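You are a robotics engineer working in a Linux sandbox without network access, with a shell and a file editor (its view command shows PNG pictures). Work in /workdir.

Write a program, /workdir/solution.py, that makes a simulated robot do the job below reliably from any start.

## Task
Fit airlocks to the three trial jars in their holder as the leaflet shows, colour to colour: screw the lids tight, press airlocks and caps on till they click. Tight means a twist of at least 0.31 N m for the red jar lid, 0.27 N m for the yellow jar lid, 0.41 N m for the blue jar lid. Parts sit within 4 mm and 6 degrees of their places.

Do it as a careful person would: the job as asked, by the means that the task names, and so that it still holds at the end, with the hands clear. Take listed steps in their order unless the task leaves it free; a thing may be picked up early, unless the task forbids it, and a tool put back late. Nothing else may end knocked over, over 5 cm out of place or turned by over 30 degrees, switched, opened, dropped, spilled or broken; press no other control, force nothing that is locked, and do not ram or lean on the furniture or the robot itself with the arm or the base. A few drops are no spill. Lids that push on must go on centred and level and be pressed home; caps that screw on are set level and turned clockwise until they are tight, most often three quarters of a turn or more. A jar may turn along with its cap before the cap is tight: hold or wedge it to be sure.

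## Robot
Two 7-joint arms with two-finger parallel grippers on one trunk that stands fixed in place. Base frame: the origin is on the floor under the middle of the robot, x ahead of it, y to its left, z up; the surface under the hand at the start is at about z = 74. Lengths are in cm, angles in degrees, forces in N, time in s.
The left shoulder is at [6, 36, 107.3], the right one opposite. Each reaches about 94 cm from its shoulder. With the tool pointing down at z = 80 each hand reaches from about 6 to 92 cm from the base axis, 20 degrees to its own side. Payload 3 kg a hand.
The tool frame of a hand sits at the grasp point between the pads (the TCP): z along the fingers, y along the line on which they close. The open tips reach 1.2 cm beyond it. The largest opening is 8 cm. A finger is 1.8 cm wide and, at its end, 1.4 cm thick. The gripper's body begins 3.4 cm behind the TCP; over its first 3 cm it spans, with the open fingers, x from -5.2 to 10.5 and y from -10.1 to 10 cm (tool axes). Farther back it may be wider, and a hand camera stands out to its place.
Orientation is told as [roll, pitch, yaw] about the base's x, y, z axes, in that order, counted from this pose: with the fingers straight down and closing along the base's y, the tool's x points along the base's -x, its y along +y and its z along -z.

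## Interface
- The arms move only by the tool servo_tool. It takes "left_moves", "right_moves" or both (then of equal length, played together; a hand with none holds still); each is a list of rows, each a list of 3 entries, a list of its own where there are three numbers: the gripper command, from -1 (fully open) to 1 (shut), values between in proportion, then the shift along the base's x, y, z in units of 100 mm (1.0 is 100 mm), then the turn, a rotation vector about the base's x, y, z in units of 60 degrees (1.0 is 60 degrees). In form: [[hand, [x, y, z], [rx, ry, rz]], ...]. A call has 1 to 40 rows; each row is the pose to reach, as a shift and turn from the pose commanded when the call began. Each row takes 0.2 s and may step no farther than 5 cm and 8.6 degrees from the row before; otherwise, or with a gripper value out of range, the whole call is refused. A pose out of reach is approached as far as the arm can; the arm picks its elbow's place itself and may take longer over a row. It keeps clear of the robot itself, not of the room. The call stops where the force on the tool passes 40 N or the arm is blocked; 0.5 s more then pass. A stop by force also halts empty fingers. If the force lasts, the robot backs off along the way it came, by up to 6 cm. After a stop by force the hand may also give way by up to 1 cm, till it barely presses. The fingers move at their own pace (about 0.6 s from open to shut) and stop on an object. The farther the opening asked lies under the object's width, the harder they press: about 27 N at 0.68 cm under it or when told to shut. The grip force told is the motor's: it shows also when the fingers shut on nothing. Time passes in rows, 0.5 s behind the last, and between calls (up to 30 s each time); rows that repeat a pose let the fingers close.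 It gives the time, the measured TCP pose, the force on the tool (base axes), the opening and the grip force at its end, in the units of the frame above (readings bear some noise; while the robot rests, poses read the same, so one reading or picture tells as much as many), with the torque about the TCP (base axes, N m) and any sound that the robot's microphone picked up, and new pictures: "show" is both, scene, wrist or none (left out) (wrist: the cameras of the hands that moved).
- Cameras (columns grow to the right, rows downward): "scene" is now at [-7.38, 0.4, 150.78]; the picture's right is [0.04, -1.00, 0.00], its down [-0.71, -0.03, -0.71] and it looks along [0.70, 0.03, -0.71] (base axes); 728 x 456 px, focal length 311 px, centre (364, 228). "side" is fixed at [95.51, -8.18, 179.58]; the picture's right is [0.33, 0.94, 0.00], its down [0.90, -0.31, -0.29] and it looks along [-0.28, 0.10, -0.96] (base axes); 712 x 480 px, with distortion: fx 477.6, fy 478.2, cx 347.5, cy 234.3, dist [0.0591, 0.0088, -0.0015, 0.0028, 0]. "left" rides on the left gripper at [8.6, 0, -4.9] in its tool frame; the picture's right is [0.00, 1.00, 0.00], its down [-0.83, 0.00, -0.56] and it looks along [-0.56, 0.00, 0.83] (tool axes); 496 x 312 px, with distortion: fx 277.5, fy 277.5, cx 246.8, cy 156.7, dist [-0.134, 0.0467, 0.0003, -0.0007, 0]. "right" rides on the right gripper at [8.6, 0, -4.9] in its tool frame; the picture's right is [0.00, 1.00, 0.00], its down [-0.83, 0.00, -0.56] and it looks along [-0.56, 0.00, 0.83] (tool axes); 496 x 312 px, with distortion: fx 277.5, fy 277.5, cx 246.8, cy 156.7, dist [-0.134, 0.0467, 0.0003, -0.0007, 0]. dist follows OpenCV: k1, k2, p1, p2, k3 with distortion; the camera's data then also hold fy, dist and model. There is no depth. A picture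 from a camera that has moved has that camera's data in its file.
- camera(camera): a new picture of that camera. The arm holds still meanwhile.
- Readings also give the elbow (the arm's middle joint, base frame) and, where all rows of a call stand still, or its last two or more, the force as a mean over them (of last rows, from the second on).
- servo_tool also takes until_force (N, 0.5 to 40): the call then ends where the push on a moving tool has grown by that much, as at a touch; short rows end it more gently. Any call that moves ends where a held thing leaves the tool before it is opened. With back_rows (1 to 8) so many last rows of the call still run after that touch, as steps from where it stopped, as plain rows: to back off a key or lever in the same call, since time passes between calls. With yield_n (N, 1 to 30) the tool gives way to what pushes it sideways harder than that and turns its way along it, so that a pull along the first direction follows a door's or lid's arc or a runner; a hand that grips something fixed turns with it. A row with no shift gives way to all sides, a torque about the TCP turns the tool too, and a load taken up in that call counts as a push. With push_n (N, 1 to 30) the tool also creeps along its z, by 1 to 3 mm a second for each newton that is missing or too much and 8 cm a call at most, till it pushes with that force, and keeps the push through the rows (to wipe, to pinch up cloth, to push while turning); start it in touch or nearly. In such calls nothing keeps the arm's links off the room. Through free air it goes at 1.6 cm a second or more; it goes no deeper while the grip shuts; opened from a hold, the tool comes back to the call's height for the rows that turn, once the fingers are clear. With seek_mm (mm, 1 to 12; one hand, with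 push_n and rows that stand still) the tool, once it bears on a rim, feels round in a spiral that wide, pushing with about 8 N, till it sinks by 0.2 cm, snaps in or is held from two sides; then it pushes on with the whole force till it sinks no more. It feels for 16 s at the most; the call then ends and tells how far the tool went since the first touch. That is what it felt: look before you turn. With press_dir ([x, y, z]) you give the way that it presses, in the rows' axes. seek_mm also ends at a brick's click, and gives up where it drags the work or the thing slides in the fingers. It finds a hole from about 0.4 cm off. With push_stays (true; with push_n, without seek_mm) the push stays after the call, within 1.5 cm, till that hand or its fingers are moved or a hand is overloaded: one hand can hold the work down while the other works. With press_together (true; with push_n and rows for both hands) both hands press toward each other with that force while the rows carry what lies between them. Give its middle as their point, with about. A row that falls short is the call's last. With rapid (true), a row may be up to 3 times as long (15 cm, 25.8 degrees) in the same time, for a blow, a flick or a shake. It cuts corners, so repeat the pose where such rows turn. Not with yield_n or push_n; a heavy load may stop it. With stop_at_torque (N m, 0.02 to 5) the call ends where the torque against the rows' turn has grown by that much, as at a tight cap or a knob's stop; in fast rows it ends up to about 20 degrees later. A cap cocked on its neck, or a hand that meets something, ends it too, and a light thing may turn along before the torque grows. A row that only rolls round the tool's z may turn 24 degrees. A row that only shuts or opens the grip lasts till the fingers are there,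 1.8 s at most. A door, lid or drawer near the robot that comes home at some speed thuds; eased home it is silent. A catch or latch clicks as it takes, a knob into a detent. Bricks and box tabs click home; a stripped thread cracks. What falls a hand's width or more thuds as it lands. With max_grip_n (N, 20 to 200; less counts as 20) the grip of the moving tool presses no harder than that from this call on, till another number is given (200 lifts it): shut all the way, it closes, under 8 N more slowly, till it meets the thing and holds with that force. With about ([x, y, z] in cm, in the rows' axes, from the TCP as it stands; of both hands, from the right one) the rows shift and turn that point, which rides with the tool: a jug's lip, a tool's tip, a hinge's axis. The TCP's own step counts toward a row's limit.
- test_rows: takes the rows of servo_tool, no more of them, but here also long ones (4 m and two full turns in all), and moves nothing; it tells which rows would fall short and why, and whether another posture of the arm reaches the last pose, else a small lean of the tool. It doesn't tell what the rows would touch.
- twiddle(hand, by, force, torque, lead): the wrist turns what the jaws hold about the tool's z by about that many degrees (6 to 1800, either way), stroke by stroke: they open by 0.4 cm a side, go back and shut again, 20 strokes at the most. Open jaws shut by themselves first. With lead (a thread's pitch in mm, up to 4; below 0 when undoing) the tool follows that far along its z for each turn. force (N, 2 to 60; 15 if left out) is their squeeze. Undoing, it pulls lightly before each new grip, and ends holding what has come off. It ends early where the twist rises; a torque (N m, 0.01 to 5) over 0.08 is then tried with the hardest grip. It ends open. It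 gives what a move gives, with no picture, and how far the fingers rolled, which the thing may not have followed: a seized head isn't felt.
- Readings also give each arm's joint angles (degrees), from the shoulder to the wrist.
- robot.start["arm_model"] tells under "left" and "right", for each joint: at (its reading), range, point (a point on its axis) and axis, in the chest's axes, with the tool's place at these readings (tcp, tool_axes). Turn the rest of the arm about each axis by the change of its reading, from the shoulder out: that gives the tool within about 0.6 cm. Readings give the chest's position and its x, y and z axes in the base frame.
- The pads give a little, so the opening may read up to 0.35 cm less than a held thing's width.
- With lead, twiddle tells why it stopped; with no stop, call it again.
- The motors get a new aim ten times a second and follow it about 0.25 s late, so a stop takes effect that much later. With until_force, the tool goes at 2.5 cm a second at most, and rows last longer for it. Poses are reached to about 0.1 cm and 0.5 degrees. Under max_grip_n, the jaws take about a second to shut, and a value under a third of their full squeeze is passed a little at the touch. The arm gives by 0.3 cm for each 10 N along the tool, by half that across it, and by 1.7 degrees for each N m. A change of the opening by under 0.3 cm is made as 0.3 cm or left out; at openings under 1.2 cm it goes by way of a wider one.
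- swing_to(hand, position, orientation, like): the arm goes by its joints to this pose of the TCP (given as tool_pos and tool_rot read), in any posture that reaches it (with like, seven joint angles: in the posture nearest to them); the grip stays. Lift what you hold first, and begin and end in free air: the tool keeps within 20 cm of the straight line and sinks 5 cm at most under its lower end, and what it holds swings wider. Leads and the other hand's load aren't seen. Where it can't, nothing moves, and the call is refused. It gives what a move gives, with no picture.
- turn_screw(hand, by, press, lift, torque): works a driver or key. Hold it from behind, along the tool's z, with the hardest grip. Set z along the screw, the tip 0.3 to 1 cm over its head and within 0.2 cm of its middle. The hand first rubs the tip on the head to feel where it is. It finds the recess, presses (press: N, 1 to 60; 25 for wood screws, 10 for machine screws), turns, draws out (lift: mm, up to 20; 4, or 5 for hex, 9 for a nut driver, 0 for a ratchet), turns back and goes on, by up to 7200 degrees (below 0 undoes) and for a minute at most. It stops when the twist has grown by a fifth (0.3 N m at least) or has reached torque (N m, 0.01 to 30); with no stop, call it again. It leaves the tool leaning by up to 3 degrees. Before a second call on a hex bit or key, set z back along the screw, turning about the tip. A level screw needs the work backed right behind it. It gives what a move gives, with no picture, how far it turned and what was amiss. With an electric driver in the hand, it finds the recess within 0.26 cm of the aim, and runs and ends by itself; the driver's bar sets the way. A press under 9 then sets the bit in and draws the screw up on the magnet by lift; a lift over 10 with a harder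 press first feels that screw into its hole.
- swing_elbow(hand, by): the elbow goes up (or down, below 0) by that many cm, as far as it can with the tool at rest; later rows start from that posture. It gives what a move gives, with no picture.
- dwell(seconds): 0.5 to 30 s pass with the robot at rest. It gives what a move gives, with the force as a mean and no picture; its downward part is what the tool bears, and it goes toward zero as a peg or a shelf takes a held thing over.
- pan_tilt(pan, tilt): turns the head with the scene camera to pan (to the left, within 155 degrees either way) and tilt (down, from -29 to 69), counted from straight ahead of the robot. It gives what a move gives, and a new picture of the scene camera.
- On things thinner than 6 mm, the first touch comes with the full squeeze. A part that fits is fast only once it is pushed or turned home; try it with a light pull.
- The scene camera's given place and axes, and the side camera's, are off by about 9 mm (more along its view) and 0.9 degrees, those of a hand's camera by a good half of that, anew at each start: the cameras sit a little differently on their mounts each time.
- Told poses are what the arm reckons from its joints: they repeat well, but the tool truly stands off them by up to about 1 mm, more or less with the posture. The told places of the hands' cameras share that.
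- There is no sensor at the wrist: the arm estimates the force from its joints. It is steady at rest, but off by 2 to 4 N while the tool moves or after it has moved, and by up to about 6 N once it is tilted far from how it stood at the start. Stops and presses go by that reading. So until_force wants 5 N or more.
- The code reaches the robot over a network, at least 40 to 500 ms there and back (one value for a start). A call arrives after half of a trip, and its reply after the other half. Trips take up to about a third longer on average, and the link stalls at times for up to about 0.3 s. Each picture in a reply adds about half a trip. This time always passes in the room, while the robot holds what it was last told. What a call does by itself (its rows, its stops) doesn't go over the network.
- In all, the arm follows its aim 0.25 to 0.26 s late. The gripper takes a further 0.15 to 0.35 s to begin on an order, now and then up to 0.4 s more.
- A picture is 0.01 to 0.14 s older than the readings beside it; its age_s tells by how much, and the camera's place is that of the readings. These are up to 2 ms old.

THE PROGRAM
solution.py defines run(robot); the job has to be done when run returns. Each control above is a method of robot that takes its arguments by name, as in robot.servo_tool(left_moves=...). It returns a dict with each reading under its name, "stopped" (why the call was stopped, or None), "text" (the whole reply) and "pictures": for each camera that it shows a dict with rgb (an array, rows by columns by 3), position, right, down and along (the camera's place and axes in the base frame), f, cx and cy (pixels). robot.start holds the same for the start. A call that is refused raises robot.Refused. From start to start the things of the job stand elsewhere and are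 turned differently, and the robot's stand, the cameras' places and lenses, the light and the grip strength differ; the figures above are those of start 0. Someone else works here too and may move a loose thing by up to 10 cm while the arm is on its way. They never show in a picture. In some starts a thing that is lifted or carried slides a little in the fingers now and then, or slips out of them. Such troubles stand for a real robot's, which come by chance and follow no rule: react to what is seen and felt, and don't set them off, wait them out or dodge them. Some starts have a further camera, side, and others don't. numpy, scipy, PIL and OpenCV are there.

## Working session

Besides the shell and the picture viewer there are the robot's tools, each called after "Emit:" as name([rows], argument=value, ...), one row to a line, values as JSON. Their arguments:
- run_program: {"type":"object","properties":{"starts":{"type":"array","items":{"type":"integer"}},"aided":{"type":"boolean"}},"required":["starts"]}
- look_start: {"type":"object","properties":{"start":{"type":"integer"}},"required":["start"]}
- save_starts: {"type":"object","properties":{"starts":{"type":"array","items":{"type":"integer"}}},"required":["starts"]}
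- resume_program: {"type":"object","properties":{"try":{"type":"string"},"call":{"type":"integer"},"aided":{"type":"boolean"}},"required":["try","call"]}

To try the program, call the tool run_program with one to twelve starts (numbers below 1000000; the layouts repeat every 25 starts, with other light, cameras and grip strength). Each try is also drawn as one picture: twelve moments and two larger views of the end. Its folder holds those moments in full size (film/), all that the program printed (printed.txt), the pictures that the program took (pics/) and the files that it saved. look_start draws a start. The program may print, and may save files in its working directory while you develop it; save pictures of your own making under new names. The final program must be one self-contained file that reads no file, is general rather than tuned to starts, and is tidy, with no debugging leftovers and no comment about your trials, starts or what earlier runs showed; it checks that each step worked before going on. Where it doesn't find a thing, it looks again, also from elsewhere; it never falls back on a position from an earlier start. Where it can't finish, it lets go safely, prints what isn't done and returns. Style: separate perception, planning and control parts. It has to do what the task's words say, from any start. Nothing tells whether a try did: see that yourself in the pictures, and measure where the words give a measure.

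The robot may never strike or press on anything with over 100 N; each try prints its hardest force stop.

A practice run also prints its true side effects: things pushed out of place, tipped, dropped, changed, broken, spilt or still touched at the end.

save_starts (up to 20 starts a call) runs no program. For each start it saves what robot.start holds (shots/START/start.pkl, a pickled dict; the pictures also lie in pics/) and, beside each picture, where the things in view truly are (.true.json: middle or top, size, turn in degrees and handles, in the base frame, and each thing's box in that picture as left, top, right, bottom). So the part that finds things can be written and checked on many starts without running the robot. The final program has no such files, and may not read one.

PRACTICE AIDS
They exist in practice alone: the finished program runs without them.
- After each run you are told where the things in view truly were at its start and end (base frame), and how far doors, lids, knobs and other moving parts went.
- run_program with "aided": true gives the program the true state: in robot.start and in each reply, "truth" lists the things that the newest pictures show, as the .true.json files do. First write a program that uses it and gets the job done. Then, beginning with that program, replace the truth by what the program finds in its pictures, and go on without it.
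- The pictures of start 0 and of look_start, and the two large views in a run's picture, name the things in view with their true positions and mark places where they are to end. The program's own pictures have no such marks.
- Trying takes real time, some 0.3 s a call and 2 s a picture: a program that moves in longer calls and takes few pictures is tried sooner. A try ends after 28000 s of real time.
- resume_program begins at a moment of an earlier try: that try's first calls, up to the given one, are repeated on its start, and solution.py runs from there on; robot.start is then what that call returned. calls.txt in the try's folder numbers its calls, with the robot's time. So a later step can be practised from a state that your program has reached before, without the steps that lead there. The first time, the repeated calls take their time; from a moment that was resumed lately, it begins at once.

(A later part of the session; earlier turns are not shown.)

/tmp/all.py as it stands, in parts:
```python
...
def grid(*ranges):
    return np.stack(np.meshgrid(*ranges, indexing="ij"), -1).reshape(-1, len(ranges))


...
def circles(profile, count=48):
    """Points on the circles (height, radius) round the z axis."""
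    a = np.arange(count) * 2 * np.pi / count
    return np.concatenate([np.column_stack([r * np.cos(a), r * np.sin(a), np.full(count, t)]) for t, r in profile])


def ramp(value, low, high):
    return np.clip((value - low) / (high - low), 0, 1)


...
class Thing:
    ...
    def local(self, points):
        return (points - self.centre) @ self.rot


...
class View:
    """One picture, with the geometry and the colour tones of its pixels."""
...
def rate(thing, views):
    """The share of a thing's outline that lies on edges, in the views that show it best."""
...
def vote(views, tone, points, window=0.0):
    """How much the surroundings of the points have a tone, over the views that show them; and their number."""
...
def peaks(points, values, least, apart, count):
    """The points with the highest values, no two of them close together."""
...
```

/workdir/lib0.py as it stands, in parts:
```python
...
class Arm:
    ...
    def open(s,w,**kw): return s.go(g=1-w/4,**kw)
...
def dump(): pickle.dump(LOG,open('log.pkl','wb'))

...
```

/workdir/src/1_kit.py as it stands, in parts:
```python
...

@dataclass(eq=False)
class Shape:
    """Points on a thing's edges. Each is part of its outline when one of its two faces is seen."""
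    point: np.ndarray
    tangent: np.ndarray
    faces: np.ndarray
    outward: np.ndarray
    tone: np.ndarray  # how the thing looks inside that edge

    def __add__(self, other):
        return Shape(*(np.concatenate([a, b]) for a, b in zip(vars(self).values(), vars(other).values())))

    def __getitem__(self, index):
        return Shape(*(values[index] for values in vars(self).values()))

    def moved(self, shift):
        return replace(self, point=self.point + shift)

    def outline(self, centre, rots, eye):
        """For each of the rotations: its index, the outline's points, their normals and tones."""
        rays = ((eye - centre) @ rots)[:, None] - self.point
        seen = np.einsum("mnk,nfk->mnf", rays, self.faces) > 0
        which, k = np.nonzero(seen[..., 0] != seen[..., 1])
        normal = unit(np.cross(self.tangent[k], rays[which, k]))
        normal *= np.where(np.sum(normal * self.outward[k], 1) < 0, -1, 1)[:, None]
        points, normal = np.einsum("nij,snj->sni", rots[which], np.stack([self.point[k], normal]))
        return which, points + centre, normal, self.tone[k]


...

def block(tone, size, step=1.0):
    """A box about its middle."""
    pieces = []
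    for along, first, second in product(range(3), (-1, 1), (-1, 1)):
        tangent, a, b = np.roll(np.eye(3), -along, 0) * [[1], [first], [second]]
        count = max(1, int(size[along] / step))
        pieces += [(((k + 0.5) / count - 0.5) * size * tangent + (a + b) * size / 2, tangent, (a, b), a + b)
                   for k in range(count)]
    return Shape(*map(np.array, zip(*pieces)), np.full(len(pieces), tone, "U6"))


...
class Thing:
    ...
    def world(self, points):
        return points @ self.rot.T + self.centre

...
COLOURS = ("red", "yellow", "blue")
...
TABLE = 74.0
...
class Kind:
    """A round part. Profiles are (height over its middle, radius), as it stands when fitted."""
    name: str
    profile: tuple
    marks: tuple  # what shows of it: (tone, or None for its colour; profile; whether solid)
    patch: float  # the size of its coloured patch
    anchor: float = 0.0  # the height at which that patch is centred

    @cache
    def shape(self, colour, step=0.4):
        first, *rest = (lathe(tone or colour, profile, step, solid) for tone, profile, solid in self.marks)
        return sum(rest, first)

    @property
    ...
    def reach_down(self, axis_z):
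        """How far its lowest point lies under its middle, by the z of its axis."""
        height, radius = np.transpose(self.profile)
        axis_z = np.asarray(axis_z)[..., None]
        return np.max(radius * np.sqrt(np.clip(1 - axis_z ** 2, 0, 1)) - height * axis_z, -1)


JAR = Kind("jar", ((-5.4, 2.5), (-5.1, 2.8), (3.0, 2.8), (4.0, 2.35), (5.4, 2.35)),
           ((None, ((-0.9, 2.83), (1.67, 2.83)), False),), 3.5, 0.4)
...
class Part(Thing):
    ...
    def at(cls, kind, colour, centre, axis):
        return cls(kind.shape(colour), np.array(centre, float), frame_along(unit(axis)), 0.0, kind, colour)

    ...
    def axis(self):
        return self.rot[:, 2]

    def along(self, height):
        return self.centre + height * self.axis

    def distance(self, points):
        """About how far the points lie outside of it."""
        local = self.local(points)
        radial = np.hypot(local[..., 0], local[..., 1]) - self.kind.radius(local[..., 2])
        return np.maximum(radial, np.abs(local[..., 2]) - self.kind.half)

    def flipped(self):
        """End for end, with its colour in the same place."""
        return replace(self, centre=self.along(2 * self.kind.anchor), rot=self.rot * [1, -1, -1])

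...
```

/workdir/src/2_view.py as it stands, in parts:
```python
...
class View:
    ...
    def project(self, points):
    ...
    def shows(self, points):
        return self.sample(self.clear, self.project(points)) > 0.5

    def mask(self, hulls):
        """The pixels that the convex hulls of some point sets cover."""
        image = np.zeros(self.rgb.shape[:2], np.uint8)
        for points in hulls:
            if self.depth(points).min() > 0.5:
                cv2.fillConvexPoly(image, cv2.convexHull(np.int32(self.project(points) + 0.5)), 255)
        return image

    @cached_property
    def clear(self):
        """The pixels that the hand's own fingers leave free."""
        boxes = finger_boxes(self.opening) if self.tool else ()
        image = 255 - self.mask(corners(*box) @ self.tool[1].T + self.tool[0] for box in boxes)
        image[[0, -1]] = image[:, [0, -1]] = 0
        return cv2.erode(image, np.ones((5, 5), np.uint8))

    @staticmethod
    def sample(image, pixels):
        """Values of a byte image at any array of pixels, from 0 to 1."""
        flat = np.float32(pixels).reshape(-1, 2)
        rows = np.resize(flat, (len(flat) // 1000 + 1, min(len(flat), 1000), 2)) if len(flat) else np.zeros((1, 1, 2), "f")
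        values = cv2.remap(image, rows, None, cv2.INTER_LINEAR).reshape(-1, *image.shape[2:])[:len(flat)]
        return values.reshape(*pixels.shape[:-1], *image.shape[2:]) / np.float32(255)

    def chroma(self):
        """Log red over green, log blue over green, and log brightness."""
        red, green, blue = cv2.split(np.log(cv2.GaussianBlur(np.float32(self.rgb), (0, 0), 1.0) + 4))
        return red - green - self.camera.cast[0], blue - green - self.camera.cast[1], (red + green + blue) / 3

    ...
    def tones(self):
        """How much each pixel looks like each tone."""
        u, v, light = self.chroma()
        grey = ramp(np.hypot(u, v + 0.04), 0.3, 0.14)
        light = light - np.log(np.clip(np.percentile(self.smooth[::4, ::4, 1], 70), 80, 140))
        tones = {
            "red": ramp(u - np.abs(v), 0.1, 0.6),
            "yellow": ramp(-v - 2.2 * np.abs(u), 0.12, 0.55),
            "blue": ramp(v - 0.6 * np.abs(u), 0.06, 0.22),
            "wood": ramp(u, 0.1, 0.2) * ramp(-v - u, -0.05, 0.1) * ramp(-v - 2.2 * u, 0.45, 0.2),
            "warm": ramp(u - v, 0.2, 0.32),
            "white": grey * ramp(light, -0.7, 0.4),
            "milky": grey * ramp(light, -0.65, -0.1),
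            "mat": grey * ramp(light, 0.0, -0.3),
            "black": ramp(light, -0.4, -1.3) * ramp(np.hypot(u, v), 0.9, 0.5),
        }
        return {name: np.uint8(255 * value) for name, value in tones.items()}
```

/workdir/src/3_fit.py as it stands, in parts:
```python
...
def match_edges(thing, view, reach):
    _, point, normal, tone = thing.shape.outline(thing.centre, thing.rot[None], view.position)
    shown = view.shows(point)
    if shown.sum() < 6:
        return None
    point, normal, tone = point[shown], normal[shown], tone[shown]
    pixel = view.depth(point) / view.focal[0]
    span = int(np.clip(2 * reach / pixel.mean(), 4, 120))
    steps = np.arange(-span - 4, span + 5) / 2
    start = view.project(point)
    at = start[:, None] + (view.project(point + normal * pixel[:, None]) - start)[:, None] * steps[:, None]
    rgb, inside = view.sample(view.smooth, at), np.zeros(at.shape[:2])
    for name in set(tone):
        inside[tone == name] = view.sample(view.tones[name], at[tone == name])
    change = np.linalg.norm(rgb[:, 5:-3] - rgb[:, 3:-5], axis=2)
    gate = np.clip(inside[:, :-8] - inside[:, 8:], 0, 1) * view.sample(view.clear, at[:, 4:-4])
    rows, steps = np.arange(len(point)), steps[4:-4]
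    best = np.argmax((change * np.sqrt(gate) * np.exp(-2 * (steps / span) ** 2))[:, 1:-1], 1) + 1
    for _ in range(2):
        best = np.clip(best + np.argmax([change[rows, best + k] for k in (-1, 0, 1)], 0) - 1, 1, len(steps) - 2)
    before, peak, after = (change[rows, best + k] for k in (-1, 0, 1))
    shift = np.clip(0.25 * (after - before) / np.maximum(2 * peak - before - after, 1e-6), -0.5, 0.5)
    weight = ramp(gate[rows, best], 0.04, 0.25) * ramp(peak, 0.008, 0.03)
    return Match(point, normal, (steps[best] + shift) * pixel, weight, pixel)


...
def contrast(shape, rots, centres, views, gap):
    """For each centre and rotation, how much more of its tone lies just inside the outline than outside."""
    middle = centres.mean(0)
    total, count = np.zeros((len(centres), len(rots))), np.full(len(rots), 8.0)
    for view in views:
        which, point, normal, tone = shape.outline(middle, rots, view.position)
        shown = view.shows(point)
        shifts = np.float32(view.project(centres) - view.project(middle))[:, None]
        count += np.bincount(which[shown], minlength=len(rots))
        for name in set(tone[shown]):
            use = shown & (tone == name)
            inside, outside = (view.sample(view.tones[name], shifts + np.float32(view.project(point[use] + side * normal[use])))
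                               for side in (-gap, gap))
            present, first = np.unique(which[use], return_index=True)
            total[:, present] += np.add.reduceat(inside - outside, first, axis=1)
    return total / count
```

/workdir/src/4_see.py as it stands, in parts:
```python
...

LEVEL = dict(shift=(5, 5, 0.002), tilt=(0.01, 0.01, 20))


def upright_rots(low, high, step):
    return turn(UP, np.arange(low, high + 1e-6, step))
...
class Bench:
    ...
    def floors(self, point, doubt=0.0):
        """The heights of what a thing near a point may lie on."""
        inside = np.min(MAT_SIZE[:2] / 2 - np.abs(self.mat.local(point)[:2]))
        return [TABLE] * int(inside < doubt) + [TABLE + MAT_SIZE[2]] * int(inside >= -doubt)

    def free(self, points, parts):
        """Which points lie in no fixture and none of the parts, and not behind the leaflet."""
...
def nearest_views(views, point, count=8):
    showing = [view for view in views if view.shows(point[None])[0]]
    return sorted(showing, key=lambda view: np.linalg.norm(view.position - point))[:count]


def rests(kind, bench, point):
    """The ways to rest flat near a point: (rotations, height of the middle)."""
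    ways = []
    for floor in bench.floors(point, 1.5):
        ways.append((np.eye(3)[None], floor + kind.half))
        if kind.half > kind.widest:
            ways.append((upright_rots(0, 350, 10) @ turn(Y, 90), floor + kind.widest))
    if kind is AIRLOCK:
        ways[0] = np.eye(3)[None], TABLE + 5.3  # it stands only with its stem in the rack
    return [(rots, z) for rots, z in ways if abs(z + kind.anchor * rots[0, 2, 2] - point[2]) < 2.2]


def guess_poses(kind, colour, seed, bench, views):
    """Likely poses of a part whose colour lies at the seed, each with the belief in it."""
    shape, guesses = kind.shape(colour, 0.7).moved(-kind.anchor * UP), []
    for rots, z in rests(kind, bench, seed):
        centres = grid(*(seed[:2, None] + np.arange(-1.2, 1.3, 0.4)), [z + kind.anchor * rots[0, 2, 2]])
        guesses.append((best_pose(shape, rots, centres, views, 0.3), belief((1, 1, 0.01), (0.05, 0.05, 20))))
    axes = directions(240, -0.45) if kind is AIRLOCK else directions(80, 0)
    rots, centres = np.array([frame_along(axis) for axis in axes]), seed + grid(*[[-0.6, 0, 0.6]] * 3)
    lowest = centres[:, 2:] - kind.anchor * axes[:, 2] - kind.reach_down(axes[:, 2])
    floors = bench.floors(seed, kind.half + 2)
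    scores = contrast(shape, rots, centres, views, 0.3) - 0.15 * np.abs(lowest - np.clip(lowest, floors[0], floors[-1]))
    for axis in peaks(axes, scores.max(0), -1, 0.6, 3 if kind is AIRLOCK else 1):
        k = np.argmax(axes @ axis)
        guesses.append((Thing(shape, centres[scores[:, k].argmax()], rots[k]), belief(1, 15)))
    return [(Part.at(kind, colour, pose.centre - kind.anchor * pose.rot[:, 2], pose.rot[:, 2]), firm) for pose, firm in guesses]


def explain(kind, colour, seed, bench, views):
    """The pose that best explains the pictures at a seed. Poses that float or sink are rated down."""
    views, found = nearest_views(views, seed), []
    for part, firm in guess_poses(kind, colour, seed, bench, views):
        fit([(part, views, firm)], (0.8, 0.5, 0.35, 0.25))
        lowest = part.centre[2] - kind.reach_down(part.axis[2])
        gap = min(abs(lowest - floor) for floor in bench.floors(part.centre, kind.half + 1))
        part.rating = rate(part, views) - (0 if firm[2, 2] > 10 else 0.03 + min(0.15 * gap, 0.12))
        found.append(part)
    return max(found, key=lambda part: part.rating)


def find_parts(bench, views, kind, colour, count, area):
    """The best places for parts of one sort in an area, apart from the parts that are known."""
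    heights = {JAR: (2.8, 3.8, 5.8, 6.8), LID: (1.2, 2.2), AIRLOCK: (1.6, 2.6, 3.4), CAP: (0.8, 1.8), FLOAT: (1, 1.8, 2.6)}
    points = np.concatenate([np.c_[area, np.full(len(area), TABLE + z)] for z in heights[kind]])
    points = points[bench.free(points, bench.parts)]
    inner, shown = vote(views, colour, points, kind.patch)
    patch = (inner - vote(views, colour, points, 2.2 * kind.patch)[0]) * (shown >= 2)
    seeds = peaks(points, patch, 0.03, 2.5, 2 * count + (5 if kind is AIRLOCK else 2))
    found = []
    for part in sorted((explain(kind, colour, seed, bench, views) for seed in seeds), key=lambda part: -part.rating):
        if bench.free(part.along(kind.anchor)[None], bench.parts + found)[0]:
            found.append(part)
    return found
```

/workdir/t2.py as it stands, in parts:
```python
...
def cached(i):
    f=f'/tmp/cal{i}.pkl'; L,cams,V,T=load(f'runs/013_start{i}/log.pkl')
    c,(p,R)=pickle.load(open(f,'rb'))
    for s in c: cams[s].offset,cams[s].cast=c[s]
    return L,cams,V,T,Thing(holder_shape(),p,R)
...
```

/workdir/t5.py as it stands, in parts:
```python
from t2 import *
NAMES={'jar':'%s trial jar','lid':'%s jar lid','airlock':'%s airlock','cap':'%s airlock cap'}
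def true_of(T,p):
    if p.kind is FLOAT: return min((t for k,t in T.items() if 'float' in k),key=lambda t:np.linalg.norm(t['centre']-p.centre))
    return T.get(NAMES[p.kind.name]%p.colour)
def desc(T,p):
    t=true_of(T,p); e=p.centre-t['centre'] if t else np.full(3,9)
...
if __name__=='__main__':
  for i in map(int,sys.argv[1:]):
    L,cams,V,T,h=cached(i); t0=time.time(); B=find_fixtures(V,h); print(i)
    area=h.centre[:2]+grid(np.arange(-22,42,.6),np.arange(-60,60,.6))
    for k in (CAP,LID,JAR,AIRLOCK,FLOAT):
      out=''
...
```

View /workdir/v/a.png

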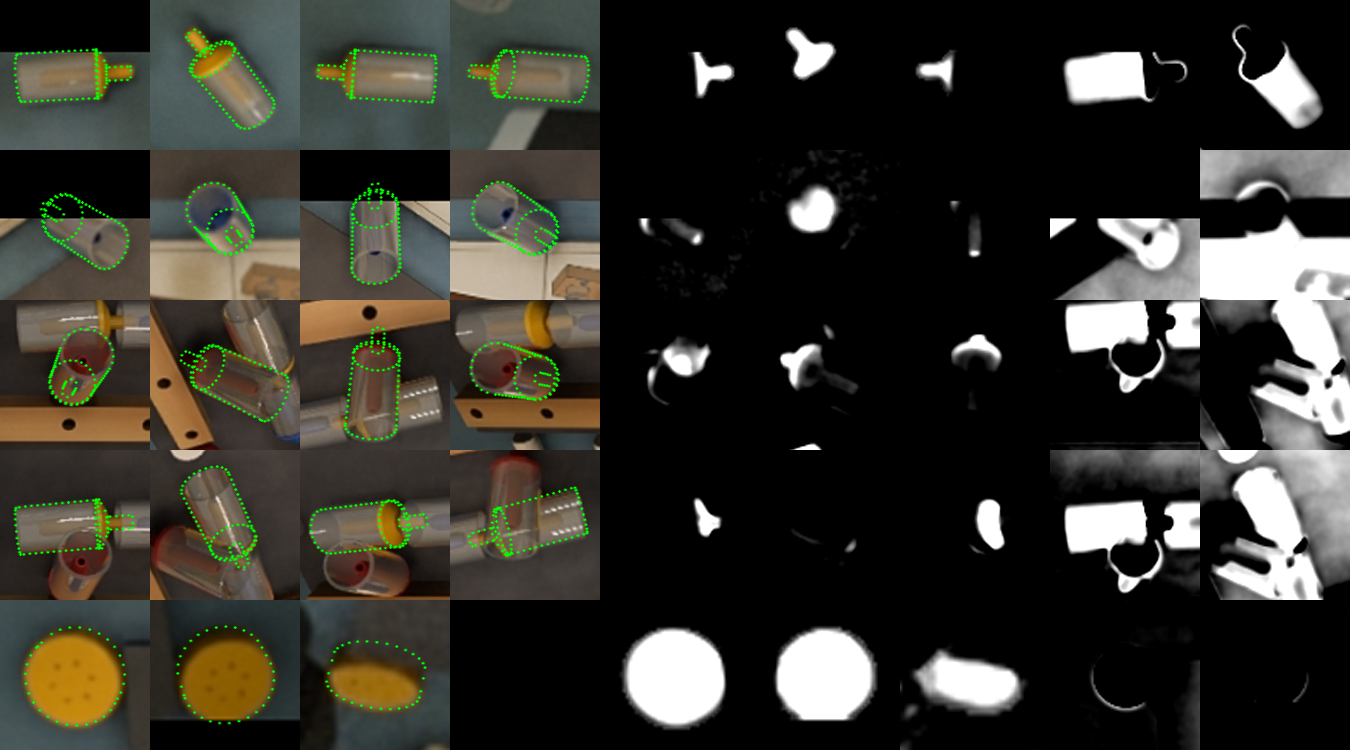

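```bash
cd /workdir && python - <<'E'
s=open('src/1_kit.py').read()
s=s.replace('''    tone: np.ndarray  # how the thing looks inside that edge
''','''    tone: np.ndarray  # how the thing looks inside that edge; "any" for glass and for creases
''')
s=s.replace('''def block(tone''','''def crease(height, radius, step=0.4):
    """The rim of an end face: it shows all round wherever that face is seen."""
    point = circles([(height, radius)], int(2 * np.pi * radius / step))
    outward = point * [1, 1, 0] / radius
    faces = np.tile([np.sign(height) * UP, 0 * UP], (len(point), 1, 1))
    return Shape(point, np.cross(UP, outward), faces, outward, np.full(len(point), "any", "U6"))


def block(tone''')
s=s.replace('''    patch: float  # the size''','''    rims: tuple
    patch: float  # the size''')
s=s.replace('''        return sum(rest, first)
''','''        return sum(rest + [crease(*rim, step) for rim in self.rims], first)
''')
a=s.index('JAR = Kind'); b=s.index('@dataclass(eq=False)\nclass Part')
s=s[:a]+'''GLASS = ((-5.4, 2.5), (-5.1, 2.8), (3.0, 2.8), (4.0, 2.35), (5.4, 2.35))
JAR = Kind("jar", GLASS, marks=((None, ((-0.9, 2.83), (1.67, 2.83)), False), ("any", GLASS, True)),
           rims=(), patch=3.5, anchor=0.4)
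LID = Kind("lid", ((-0.95, 2.75), (0.65, 2.75), (0.66, 0.95), (0.95, 0.95)),
           marks=((None, ((-0.92, 2.68), (0.59, 2.69)), True), ("black", ((0.63, 0.94), (0.88, 0.93)), True)),
           rims=((0.62, 2.6),), patch=4.5)
AIRLOCK = Kind("airlock", ((-3.9, 0.45), (-2.2, 0.45), (-1.7, 1.65), (3.9, 1.65)),
               marks=((None, ((-3.85, 0.43), (-2.2, 0.43)), True),
                      (None, ((-2.2, 0.6), (-1.7, 1.62), (-1.55, 1.62)), True),
                      ("any", ((-2.2, 0.6), (-1.7, 1.62), (3.85, 1.62)), True)),
               rims=(), patch=1.8, anchor=-1.9)
FLOAT = Kind("float", ((-1.65, 1.05), (1.65, 1.05)), marks=((None, ((-1.62, 1.03), (1.65, 1.04)), True),),
             rims=((1.65, 1.03), (-1.62, 1.0)), patch=1.8)
CAP = Kind("cap", ((-0.6, 1.95), (0.6, 1.95)), marks=((None, ((-0.58, 1.89), (0.57, 1.9)), True),),
           rims=((0.58, 1.88),), patch=3.2)


'''+s[b:]
open('src/1_kit.py','w').write(s)
s=open('src/2_view.py').read()
s=s.replace('''            "milky": grey * ramp(light, -0.65, -0.1),
''','').replace('"yellow": ramp(-v - 2.2 * np.abs(u), 0.12, 0.55),','"yellow": ramp(-v - 2.2 * np.abs(u), 0.12, 0.55) * ramp(u / np.maximum(-v, 0.1), 0.03, 0.07),')
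open('src/2_view.py','w').write(s)
s=open('src/3_fit.py').read()
s=s.replace('''    for name in set(tone):
        inside[tone == name]''','''    inside[tone == "any"] = -0.1 * steps
    for name in set(tone) - {"any"}:
        inside[tone == name]''')
s=s.replace('''            inside, outside = (view.sample(view.tones[name], shifts + np.float32(view.project(point[use] + side * normal[use])))
                               for side in (-gap, gap))
            present, first = np.unique(which[use], return_index=True)
            total[:, present] += np.add.reduceat(inside - outside, first, axis=1)
''','''            image = view.smooth if name == "any" else view.tones[name]
            inside, outside = (view.sample(image, shifts + np.float32(view.project(point[use] + side * normal[use])))
                               for side in (-gap, gap))
            gain = 0.5 * ramp(np.abs(inside - outside).sum(-1), 0.03, 0.2) if name == "any" else inside - outside
            present, first = np.unique(which[use], return_index=True)
            total[:, present] += np.add.reduceat(gain, first, axis=1)
''')
open('src/3_fit.py','w').write(s)
s=open('src/4_see.py').read()
s=s.replace("np.arange(-1.2, 1.3, 0.4)","np.linspace(-1, 1, 9) * (2.4 if kind is JAR else 1.2)")
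s=s.replace('''    return [(Part.at(kind, colour, pose.centre - kind.anchor * pose.rot[:, 2], pose.rot[:, 2]), firm) for pose, firm in guesses]
''','''    guesses = [(Part.at(kind, colour, pose.centre - kind.anchor * pose.rot[:, 2], pose.rot[:, 2]), firm)
               for pose, firm in guesses]
    return guesses + [(part.flipped(), firm) for part, firm in guesses if kind is JAR and part.axis[2] < 0.5]
''')
open('src/4_see.py','w').write(s)
E
cat > t1.py <<'E'
from t5 import *
for i in (0,1,2,3,5,20):
    L,cams,V,T,h=cached(i); o=[]
    for name,pts in (('wall',h.world(grid([46.],np.arange(30,45,1.),[5,8.]))),('cap',np.array([T['yellow airlock cap']['centre']])+[0,0,.6]),('lid',T['yellow jar lid']['centre']+circles([(.6,1.8)],8)),('wood',h.world(grid([-4.5,4.5],[-5,5.,13,-13],[1.8])))):
        S=[]
        for v in V:
            c,r=np.int32(v.project(pts[v.shows(pts)])).T; u,w,_=v.chroma(); S+=list(zip(u[r,c],w[r,c]))
        S=np.array(S); o.append(f'{name} u{np.percentile(S[:,0],[10,90])} v{np.median(S[:,1]):.2f}')
    print(i,*o)
E
python t1.py; (python t5.py 0 1 2 > /tmp/o1 2>&1 & python t5.py 3 5 20 > /tmp/o2 2>&1; wait; cat /tmp/o1 /tmp/o2)
```

```text
0 wall u[-0.03  0.01] v-0.80 cap u[0.1  0.17] v-1.62 lid u[0.11 0.19] v-1.87 wood u[0.27 0.34] v-0.58
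1 wall u[-0.01  0.04] v-0.80 cap u[0.12 0.24] v-1.61 lid u[0.12 0.16] v-1.85 wood u[0.31 0.37] v-0.60
2 wall u[-0.02 -0.01] v-0.76 cap u[0.17 0.26] v-1.78 lid u[0.1  0.14] v-2.02 wood u[0.21 0.33] v-0.55
3 wall u[-0.02  0.02] v-0.79 cap u[0.09 0.14] v-1.71 lid u[0.15 0.2 ] v-1.80 wood u[0.27 0.35] v-0.58
5 wall u[0.   0.05] v-0.84 cap u[0.27 0.3 ] v-2.08 lid u[0.23 0.27] v-2.07 wood u[0.31 0.37] v-0.61
20 wall u[-0.02  0.01] v-0.82 cap u[0.13 0.21] v-1.74 lid u[0.19 0.23] v-2.01 wood u[0.29 0.35] v-0.58
0
   cap  | 0.91*0.05 t0/0 0.35 | 0.82*0.04 t0/0 0.42 0.35 | 0.92*0.06 t0/0 0.42
   lid  | 0.82*0.07 t0/0 | 0.81*0.09 t0/0 0.36 | 0.81*0.13 t20/22 0.30
   jar  | 0.73*0.04 t0/0 0.21 0.18 | 0.70*0.16 t90/90 0.21 0.19 | 0.75*0.07 t0/0 0.43 0.20
   airlock  | 0.53*0.02 t0/0 0.29 0.28 | 0.60*0.24 t90/90 0.29 0.27 | 0.47*0.14 t61/61 0.29
   float  | 0.85*0.08 t0/0 0.71*0.13 t90/90 0.70*0.09 t90/90 0.51 0.44
   67
1
   cap  | 0.91*0.03 t0/0 0.46 | 0.90*0.08 t0/0 0.37 0.30 | 0.90*0.02 t0/0 0.41
   lid  | 0.80*0.08 t20/21 | 0.80*0.07 t0/0 0.36 | 0.83*0.06 t0/0
   jar  | 0.27 0.17 | 0.71*0.09 t90/90 0.22 0.21 | 0.72*0.10 t0/0 0.33 0.17
   airlock  | 0.63*0.07 t90/90 0.32*1.81 t107/90 | 0.61*0.13 t90/90 0.30 0.29 | 0.57*0.09 t80/80 0.32
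   float  | 0.94*0.06 t0/0 0.87*0.05 t0/0 0.76*0.05 t90/90
   67
2
   cap  | 0.94*0.01 t0/0 0.38 0.34 | 0.94*0.02 t0/0 0.38 0.36 | 0.90*0.01 t0/0 0.51 0.46
   lid  | 0.86*0.05 t0/0 | 0.81*0.05 t0/0 | 0.84*0.09 t0/0 0.28
   jar  | 0.75*0.07 t0/0 0.36 0.24 | 0.79*0.04 t0/0 0.30 0.22 | 0.28 0.25 0.25
   airlock  | 0.73*0.07 t90/90 0.31 | 0.59*0.06 t90/90 0.24 0.23 | 0.37 0.33 0.30
   float  | 0.90*0.05 t0/0 0.79*0.05 t0/0 0.78*0.06 t90/90 0.44
   73
3
   cap  | 0.87*0.05 t0/0 0.36 | 0.81*0.16 t23/23 0.42 0.37 | 0.80*0.05 t17/18 0.37 0.36
   lid  | 0.81*0.06 t0/0 | 0.73*0.06 t0/0 0.37 | 0.79*0.07 t0/0
   jar  | 0.24 0.20 | 0.67*0.07 t90/90 0.26 0.21 | 0.71*0.07 t0/0 0.27 0.24
   airlock  | 0.49*0.19 t90/90 0.33 0.28 | 0.71*0.05 t90/90 0.34 0.32 | 0.56*0.19 t90/90 0.30
   float  | 0.86*0.06 t0/0 0.85*0.09 t0/0 0.79*0.07 t0/0 0.55 0.42
   71
5
   cap  | 0.94*0.04 t0/0 0.38 | 0.79*0.07 t0/0 0.39 0.35 | 0.84*0.02 t0/0 0.44 0.32
   lid  | 0.84*0.07 t0/0 | 0.78*0.07 t0/0 | 0.78*0.19 t10/11
   jar  | 0.77*0.09 t0/0 0.21 0.19 | 0.23 0.19 | 0.70*0.09 t0/0 0.41 0.28
   airlock  | 0.66*0.07 t90/90 0.29 0.29 | 0.68*0.08 t90/90 0.30 0.26 | 0.57*0.19 t93/90 0.34 0.27
   float  | 0.93*0.06 t0/0 0.85*0.05 t90/90 0.74*0.06 t90/90 0.44 0.36
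   71
20
   cap  | 0.85*0.08 t0/0 0.38 | 0.86*0.12 t0/0 0.37 0.36 | 0.85*0.10 t0/0 0.38
   lid  | 0.77*0.09 t0/0 | 0.75*0.14 t0/0 | 0.81*0.13 t0/0
   jar  | 0.69*0.13 t0/0 0.25 0.21 | 0.70*0.14 t0/0 0.20 0.18 | 0.72*0.09 t0/0 0.22 0.20
   airlock  | 0.43*0.12 t37/41 0.28 | 0.47 0.32 0.26 | 0.59*0.06 t90/90 0.30 0.27
   float  | 0.79*0.11 t0/0 0.70*0.15 t90/90 0.68*0.22 t90/90 0.51 0.48
   73
```

```bash
cd /workdir && python - <<'E'
s=open('src/2_view.py').read()
s=s.replace('ramp(u / np.maximum(-v, 0.1), 0.03, 0.07)','ramp(u - 0.15 * v, 0.17, 0.24)')
s=s.replace('''    @cached_property
    def clear(self):''','''    def without(self, hulls):
        """The same picture with the pixels of some things left out."""
        view = copy(self)
        view.tones, view.clear = self.tones, self.clear & ~self.mask(hulls)
        return view

    @cached_property
    def clear(self):''')
open('src/2_view.py','w').write(s)
s=open('src/1_kit.py').read()
s=s.replace('''    def flipped(self):''','''    def hull(self, margin=0.0):
        return self.world(circles([(t + np.sign(t) * margin, r + margin) for t, r in self.kind.profile], 16))

    def flipped(self):''')
open('src/1_kit.py','w').write(s)
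s=open('src/4_see.py').read()
s=s.replace("if abs(z + kind.anchor * rots[0, 2, 2] - point[2]) < 2.2]","if kind is JAR or abs(z + kind.anchor * rots[0, 2, 2] - point[2]) < 2.2]")
a=s.index('def explain(')
s=s[:a]+'''def explain(kind, colour, seed, bench, views):
    """Poses that might explain the pictures at a seed. Those that float or sink are rated down."""
    views = nearest_views(views, seed)
    for part, firm in guess_poses(kind, colour, seed, bench, views):
        fit([(part, views, firm)], (0.8, 0.5, 0.35, 0.25))
        lowest = part.centre[2] - kind.reach_down(part.axis[2])
        gap = min(abs(lowest - floor) for floor in bench.floors(part.centre, kind.half + 1))
        part.rating = rate(part, views) - (0 if firm[2, 2] > 10 else 0.03 + min(0.15 * gap, 0.12))
        yield part


def candidates(bench, views, kind, colour, count, area):
    """Poses for parts of one sort, from the patches of their colour that no known part accounts for."""
    points = np.concatenate([np.c_[area, np.full(len(area), TABLE + z)] for z in SEED_HEIGHTS[kind]])
    points = points[bench.free(points, bench.parts)]
    known = [part.hull(0.3) for part in bench.parts if part.colour == colour]
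    rest = [view.without(known) for view in views]
    inner, shown = vote(rest, colour, points, kind.patch)
    patch = (inner - vote(rest, colour, points, 2.2 * kind.patch)[0]) * (shown >= 2)
    found = []
    for seed in peaks(points, patch, 0.03, 2.5, 3 * count + 3):
        sure = [part for part in found if part.rating > SURE]
        if len(peaks(np.array([part.centre for part in sure]), np.ones(len(sure)), 0, 2, count)) == count:
            break
        if bench.free(seed[None], sure)[0]:
            found += explain(kind, colour, seed, bench, rest)
    return found


def find_parts(bench, views, wanted, area):
    """Adds the wanted (kind, colour)s that lie in an area to the bench; gives those still missing."""
    missing = list(wanted)
    for kind in SEED_HEIGHTS:
        colours = [colour for sort, colour in wanted if sort is kind]
        pool = [part for colour in dict.fromkeys(colours)
                for part in candidates(bench, views, kind, colour, colours.count(colour), area)]
        for part in sorted(pool, key=lambda part: -part.rating):
            apart = all(other.distance(part.along(kind.half / 4)) > 0.3 for other in bench.parts)
            if (kind, part.colour) in missing and part.rating > LIKELY and apart:
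                bench.parts.append(part)
                missing.remove((kind, part.colour))
    return missing
'''
s=s.replace('''LEVEL = dict(shift=(5, 5, 0.002), tilt=(0.01, 0.01, 20))
''','''LEVEL = dict(shift=(5, 5, 0.002), tilt=(0.01, 0.01, 20))
LIKELY, SURE = 0.33, 0.58  # ratings
SEED_HEIGHTS = {CAP: (0.8, 1.8), LID: (1.2, 2.2), JAR: (2.8, 3.8), AIRLOCK: (1.6, 2.6, 3.4), FLOAT: (1.0, 1.8, 2.6)}
''')
open('src/4_see.py','w').write(s)
s=open('t5.py').read()
s=s[:s.index("    for k in (CAP")]+'''    W=[(k,c) for k in (CAP,LID,JAR,AIRLOCK) for c in COLOURS]+[(FLOAT,'white')]*3
    miss=find_parts(B,V,W,area)
    for k in SEED_HEIGHTS: print('  ',k.name,*[p.colour[0]+desc(T,p)+' |' for p in B.parts if p.kind is k])
    print('  ',round(time.time()-t0),[(k.name,c) for k,c in miss]); pickle.dump([(p.kind.name,p.colour,p.centre,p.axis) for p in B.parts],open(f'/tmp/parts{i}.pkl','wb'))
'''
open('t5.py','w').write(s)
E
export OMP_NUM_THREADS=1 OPENBLAS_NUM_THREADS=1; (python t5.py 0 1 2 > /tmp/o1 2>&1 & python t5.py 3 5 20 > /tmp/o2 2>&1; wait; cat /tmp/o1 /tmp/o2 | grep -v -e ' cap ' -e ' lid ')
```

```text
0
   jar b 0.75*0.07 t0/0 | r 0.73*0.04 t0/0 | y 0.69*0.16 t90/90 |
   airlock y 0.58*0.06 t90/90 | r 0.53*0.02 t0/0 | b 0.50*0.07 t62/61 |
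   float w 0.85*0.08 t0/0 | w 0.71*0.13 t90/90 | w 0.70*0.09 t90/90 |
   38 []
1
   jar r 0.72*0.09 t0/0 | b 0.72*0.10 t0/0 | y 0.70*0.08 t90/90 |
   airlock r 0.63*0.07 t90/90 | y 0.60*0.12 t90/90 | b 0.58*0.11 t82/80 |
   float w 0.94*0.06 t0/0 | w 0.87*0.05 t0/0 | w 0.75*0.05 t90/90 |
   20 []
2
   jar b 0.78*0.04 t0/0 | y 0.77*0.04 t0/0 | r 0.75*0.06 t0/0 |
   airlock r 0.73*0.07 t90/90 | b 0.68*0.11 t107/105 | y 0.60*0.05 t90/90 |
   float w 0.90*0.05 t0/0 | w 0.79*0.05 t0/0 | w 0.78*0.06 t90/90 |
   29 []
3
   jar b 0.71*0.07 t0/0 | r 0.68*0.09 t0/0 | y 0.66*0.08 t90/90 |
   airlock y 0.70*0.05 t90/90 | b 0.56*0.19 t90/90 | r 0.51*0.28 t90/90 |
   float w 0.86*0.06 t0/0 | w 0.85*0.09 t0/0 | w 0.79*0.07 t0/0 |
   39 []
5
   jar r 0.76*0.09 t0/0 | y 0.71*0.09 t0/0 | b 0.69*0.09 t0/0 |
   airlock r 0.66*0.07 t90/90 | y 0.65*0.07 t90/90 | b 0.57*0.19 t93/90 |
   float w 0.93*0.06 t0/0 | w 0.85*0.05 t90/90 | w 0.74*0.06 t90/90 |
   32 []
20
   jar b 0.72*0.09 t0/0 | r 0.69*0.13 t0/0 | y 0.68*0.14 t0/0 |
   airlock b 0.58*0.09 t90/90 | r 0.43*0.12 t37/41 | y 0.42*0.65 t78/90 |
   float w 0.79*0.11 t0/0 | w 0.70*0.15 t90/90 | w 0.68*0.22 t90/90 |
   42 []
```

```bash
cd /workdir
cat > t1.py <<'E'
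from t5 import *
L,cams,V,T,h=cached(0)
for v,l in zip(V,L[1:]):
    if v.side=='right': print(v.side,l['o']['time_s'],h.local(v.tool[0])+[0,0,76.8],np.round(l['o']['right_tool_rot']),np.round(l['o']['right_joint angles']))
for i in (0,1,3,5):
    L,cams,V,T,h=cached(i)
    # wall foot: olive tone boundary on the table level
    xs=np.arange(95,125,.25); o=[]
    for v in V:
        P=grid(xs,h.centre[1]+np.array([-33.,33]),[74.]); P=P[v.shows(P)]
        if len(P)<30: continue
        c,r=np.int32(v.project(P)).T; u,w,_=v.chroma(); k=(w[r,c]<-.5)&(abs(u[r,c])<.1)
        if k.sum()>4: o.append(P[k,0].min())
    sv=View(L[0]['pic'],cams['scene']); P=grid(np.arange(15,50,.25),[0.],[74.]); c,r=np.int32(sv.project(P)).T; u,w,_=sv.chroma()
    P2=grid([42.],np.arange(-110,110,.5),[74.]); P2=P2[sv.shows(P2)]; c2,r2=np.int32(sv.project(P2)).T
    print(i,h.centre,'back',o,'front',P[u[r,c]<-.12,0].min(),'sides',P2[u[r2,c2]<-.12,1][[0,-1]],[ (k,t['centre'],t.get('size')) for k,t in T.items() if 'leaf' in k or 'board' in k])
E
python t1.py; cat runs/014_start0/printed.txt | tail -22 | cut -c1-260
```

```text
right 32.5 [-2.12  3.69 98.76] [  0.  10. -60.] [ 48.  36. -14.  81.  20.  64.  87.]
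right 35.3 [-2.81 -0.02 99.95] [ 0. 15. -0.] [36. 39. -2. 71. 10. 83. 32.]
right 37.5 [ 2.71 -6.05 98.46] [-0. -3. -0.] [34. 31. -4. 88.  1. 59. 31.]
right 40.9 [ -4.22 -11.57  97.48] [  0. -10.  70.] [ 22.  15.   7. 116.   7.  42. -47.]
right 43.6 [ -0.71   0.37 101.12] [  0.  25. 150.] [ 36.  28.   7.  91. -33.  57. -92.]
right 47.1 [ 12.47 -29.77 100.29] [ -0.  28. 170.] [   4.   23.    7.  106.  -27.   27. -139.]
right 51.1 [ 11.96 -37.08  97.28] [ 0. -8. 65.] [  2.  30.   1.  92.   8.  55. -67.]
right 54.7 [  8.39 -27.05  99.94] [ 0. -0.  0.] [11. 27.  3. 92. -1. 61. 13.]
right 57.2 [-10.12 -28.05 101.58] [ 0. 10.  0.] [ 11.   0.   4. 125.   3.  64.  14.]
0 [63.97  6.04 76.8 ] back [np.float64(108.25), np.float64(108.25), np.float64(108.5), np.float64(108.5)] front 28.0 sides [-68.5  80.5] []
r 66.2 [63.97 15.52 84.13] [146.8  89.8 -33.3] w 5.48 26.7 f [-1.3  3.7  0.9] m [ 0.21  0.06 -0.2 ]  | jar [64.9, 15.5, 81.4] y107 t1 | lid [64.9, 15.6, 86.6] y123 t1
l 69.4 [64.72 15.52 87.09] [  -0.1  -17.9 -160. ] w 7.99 0.0 f [-0.4 -1.2  0. ] m [ 0.13 -0.06  0.03]  | jar [64.9, 15.5, 81.4] y107 t1 | lid [64.9, 15.6, 86.6] y123 t1
l 71.4 [64.73 15.51 87.11] [  -0.1  -17.8 -160. ] w 5.35 27.2 f [-0.1 -1.7 -0.3] m [ 0.13 -0.01  0.04]  | jar [64.9, 15.5, 81.4] y107 t1 | lid [64.9, 15.6, 86.6] y123 t1
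l 73.5 [64.73 15.49 87.1 ] [  -0.1  -17.8 -164.7] w 5.35 26.8 f [-0.2 -0.8 -0.5] m [0.06 0.03 0.18]  | jar [64.9, 15.5, 81.4] y107 t1 | lid [64.9, 15.5, 86.6] y118 t1
   R [63.97, 15.5, 84.13] [-1.5, 3.8, 0.5] [0.28, 0.0, -0.23]
l 74.8 [64.69 15.52 87.1 ] [   0.   -17.7 -169.5] w 5.35 26.7 f [ 0.7 -0.1 -1.2] m [-0.03  0.06  0.33]  | jar [64.9, 15.5, 81.4] y106 t1 | lid [64.9, 15.5, 86.6] y114 t1
   R [63.94, 15.52, 84.13] [-1.7, 2.9, 0.7] [0.38, 0.18, -0.34]
l 76.1 [64.73 15.5  87.09] [  -0.3  -17.9 -174.2] w 5.35 26.9 f [ 2.  -0.2 -1.2] m [-0.03  0.07  0.34]  | jar [64.9, 15.5, 81.4] y104 t1 | lid [64.9, 15.5, 86.6] y109 t1
   R [63.94, 15.5, 84.12] [-2.3, 3.2, 0.7] [0.28, 0.2, -0.42]
l 77.3 [64.68 15.49 87.08] [  -0.3  -17.7 -179. ] w 5.35 26.3 f [ 1.7 -0.5 -0.5] m [-0.02 -0.1   0.44]  | jar [64.9, 15.5, 81.4] y103 t0 | lid [64.9, 15.5, 86.6] y104 t0
   R [63.96, 15.5, 84.12] [-1.8, 3.0, 0.2] [0.24, 0.08, -0.49]
l 78.6 [64.7  15.48 87.09] [ -0.1 -18.  176.2] w 5.35 26.5 f [ 0.  -0.3 -0.1] m [ 0.14 -0.19  0.51]  | jar [64.9, 15.4, 81.4] y102 t1 | lid [64.9, 15.5, 86.6] y99 t1
   R [64.0, 15.47, 84.13] [-0.6, 3.1, 0.9] [0.19, 0.22, -0.79]
l 79.8 [64.69 15.5  87.07] [ -0.3 -17.9 171.3] w 5.35 26.8 f [ 0.7 -0.1  0.6] m [-0.05 -0.06  0.5 ]  | jar [64.9, 15.4, 81.4] y102 t0 | lid [64.9, 15.5, 86.6] y94 t0
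   R [63.99, 15.48, 84.12] [-0.1, 2.6, 0.0] [0.21, 0.1, -0.84]
l 81.1 [64.7  15.5  87.07] [ -0.4 -17.8 166.6] w 5.35 26.5 f [ 1.2 -0.7 -1.4] m [ 0.1  -0.1   0.87]  | jar [64.9, 15.4, 81.4] y98 t0 | lid [64.9, 15.5, 86.6] y90 t0
   R [63.95, 15.5, 84.12] [-1.7, 4.2, 0.8] [0.12, 0.16, -1.15]
l 82.3 [64.75 15.5  87.07] [ -0.4 -18.  161.6] w 5.35 27.0 f [ 1.8 -0.6  0.1] m [ 0.14 -0.16  0.74]  | jar [64.9, 15.4, 81.4] y93 t0 | lid [64.9, 15.4, 86.6] y85 t1
   R [63.89, 15.47, 84.13] [-3.6, 3.4, 1.0] [0.28, 0.15, -1.1]
l 83.6 [64.83 15.64 87.07] [ -0.2 -17.7 155.7] w 5.35 26.8 f [6.2 1.5 0.4] m [ 0.21 -0.24  0.51]  | jar [65.0, 15.5, 81.4] y87 t0 | lid [65.0, 15.5, 86.6] y79 t0
   R [63.67, 15.54, 84.13] [-8.3, 2.0, 1.8] [0.3, 0.09, -0.82]
wall 254.33459281921387Traceback (most recent call last):
  File "/workdir/t1.py", line 16, in <module>
    print(i,h.centre,'back',o,'front',P[u[r,c]<-.12,0].min(),'sides',P2[u[r2,c2]<-.12,1][[0,-1]],[ (k,t['centre'],t.get('size')) for k,t in T.items() if 'leaf' in k or 'board' in k])
                                        ~^^^^^
IndexError: index 476 is out of bounds for axis 0 with size 456
```

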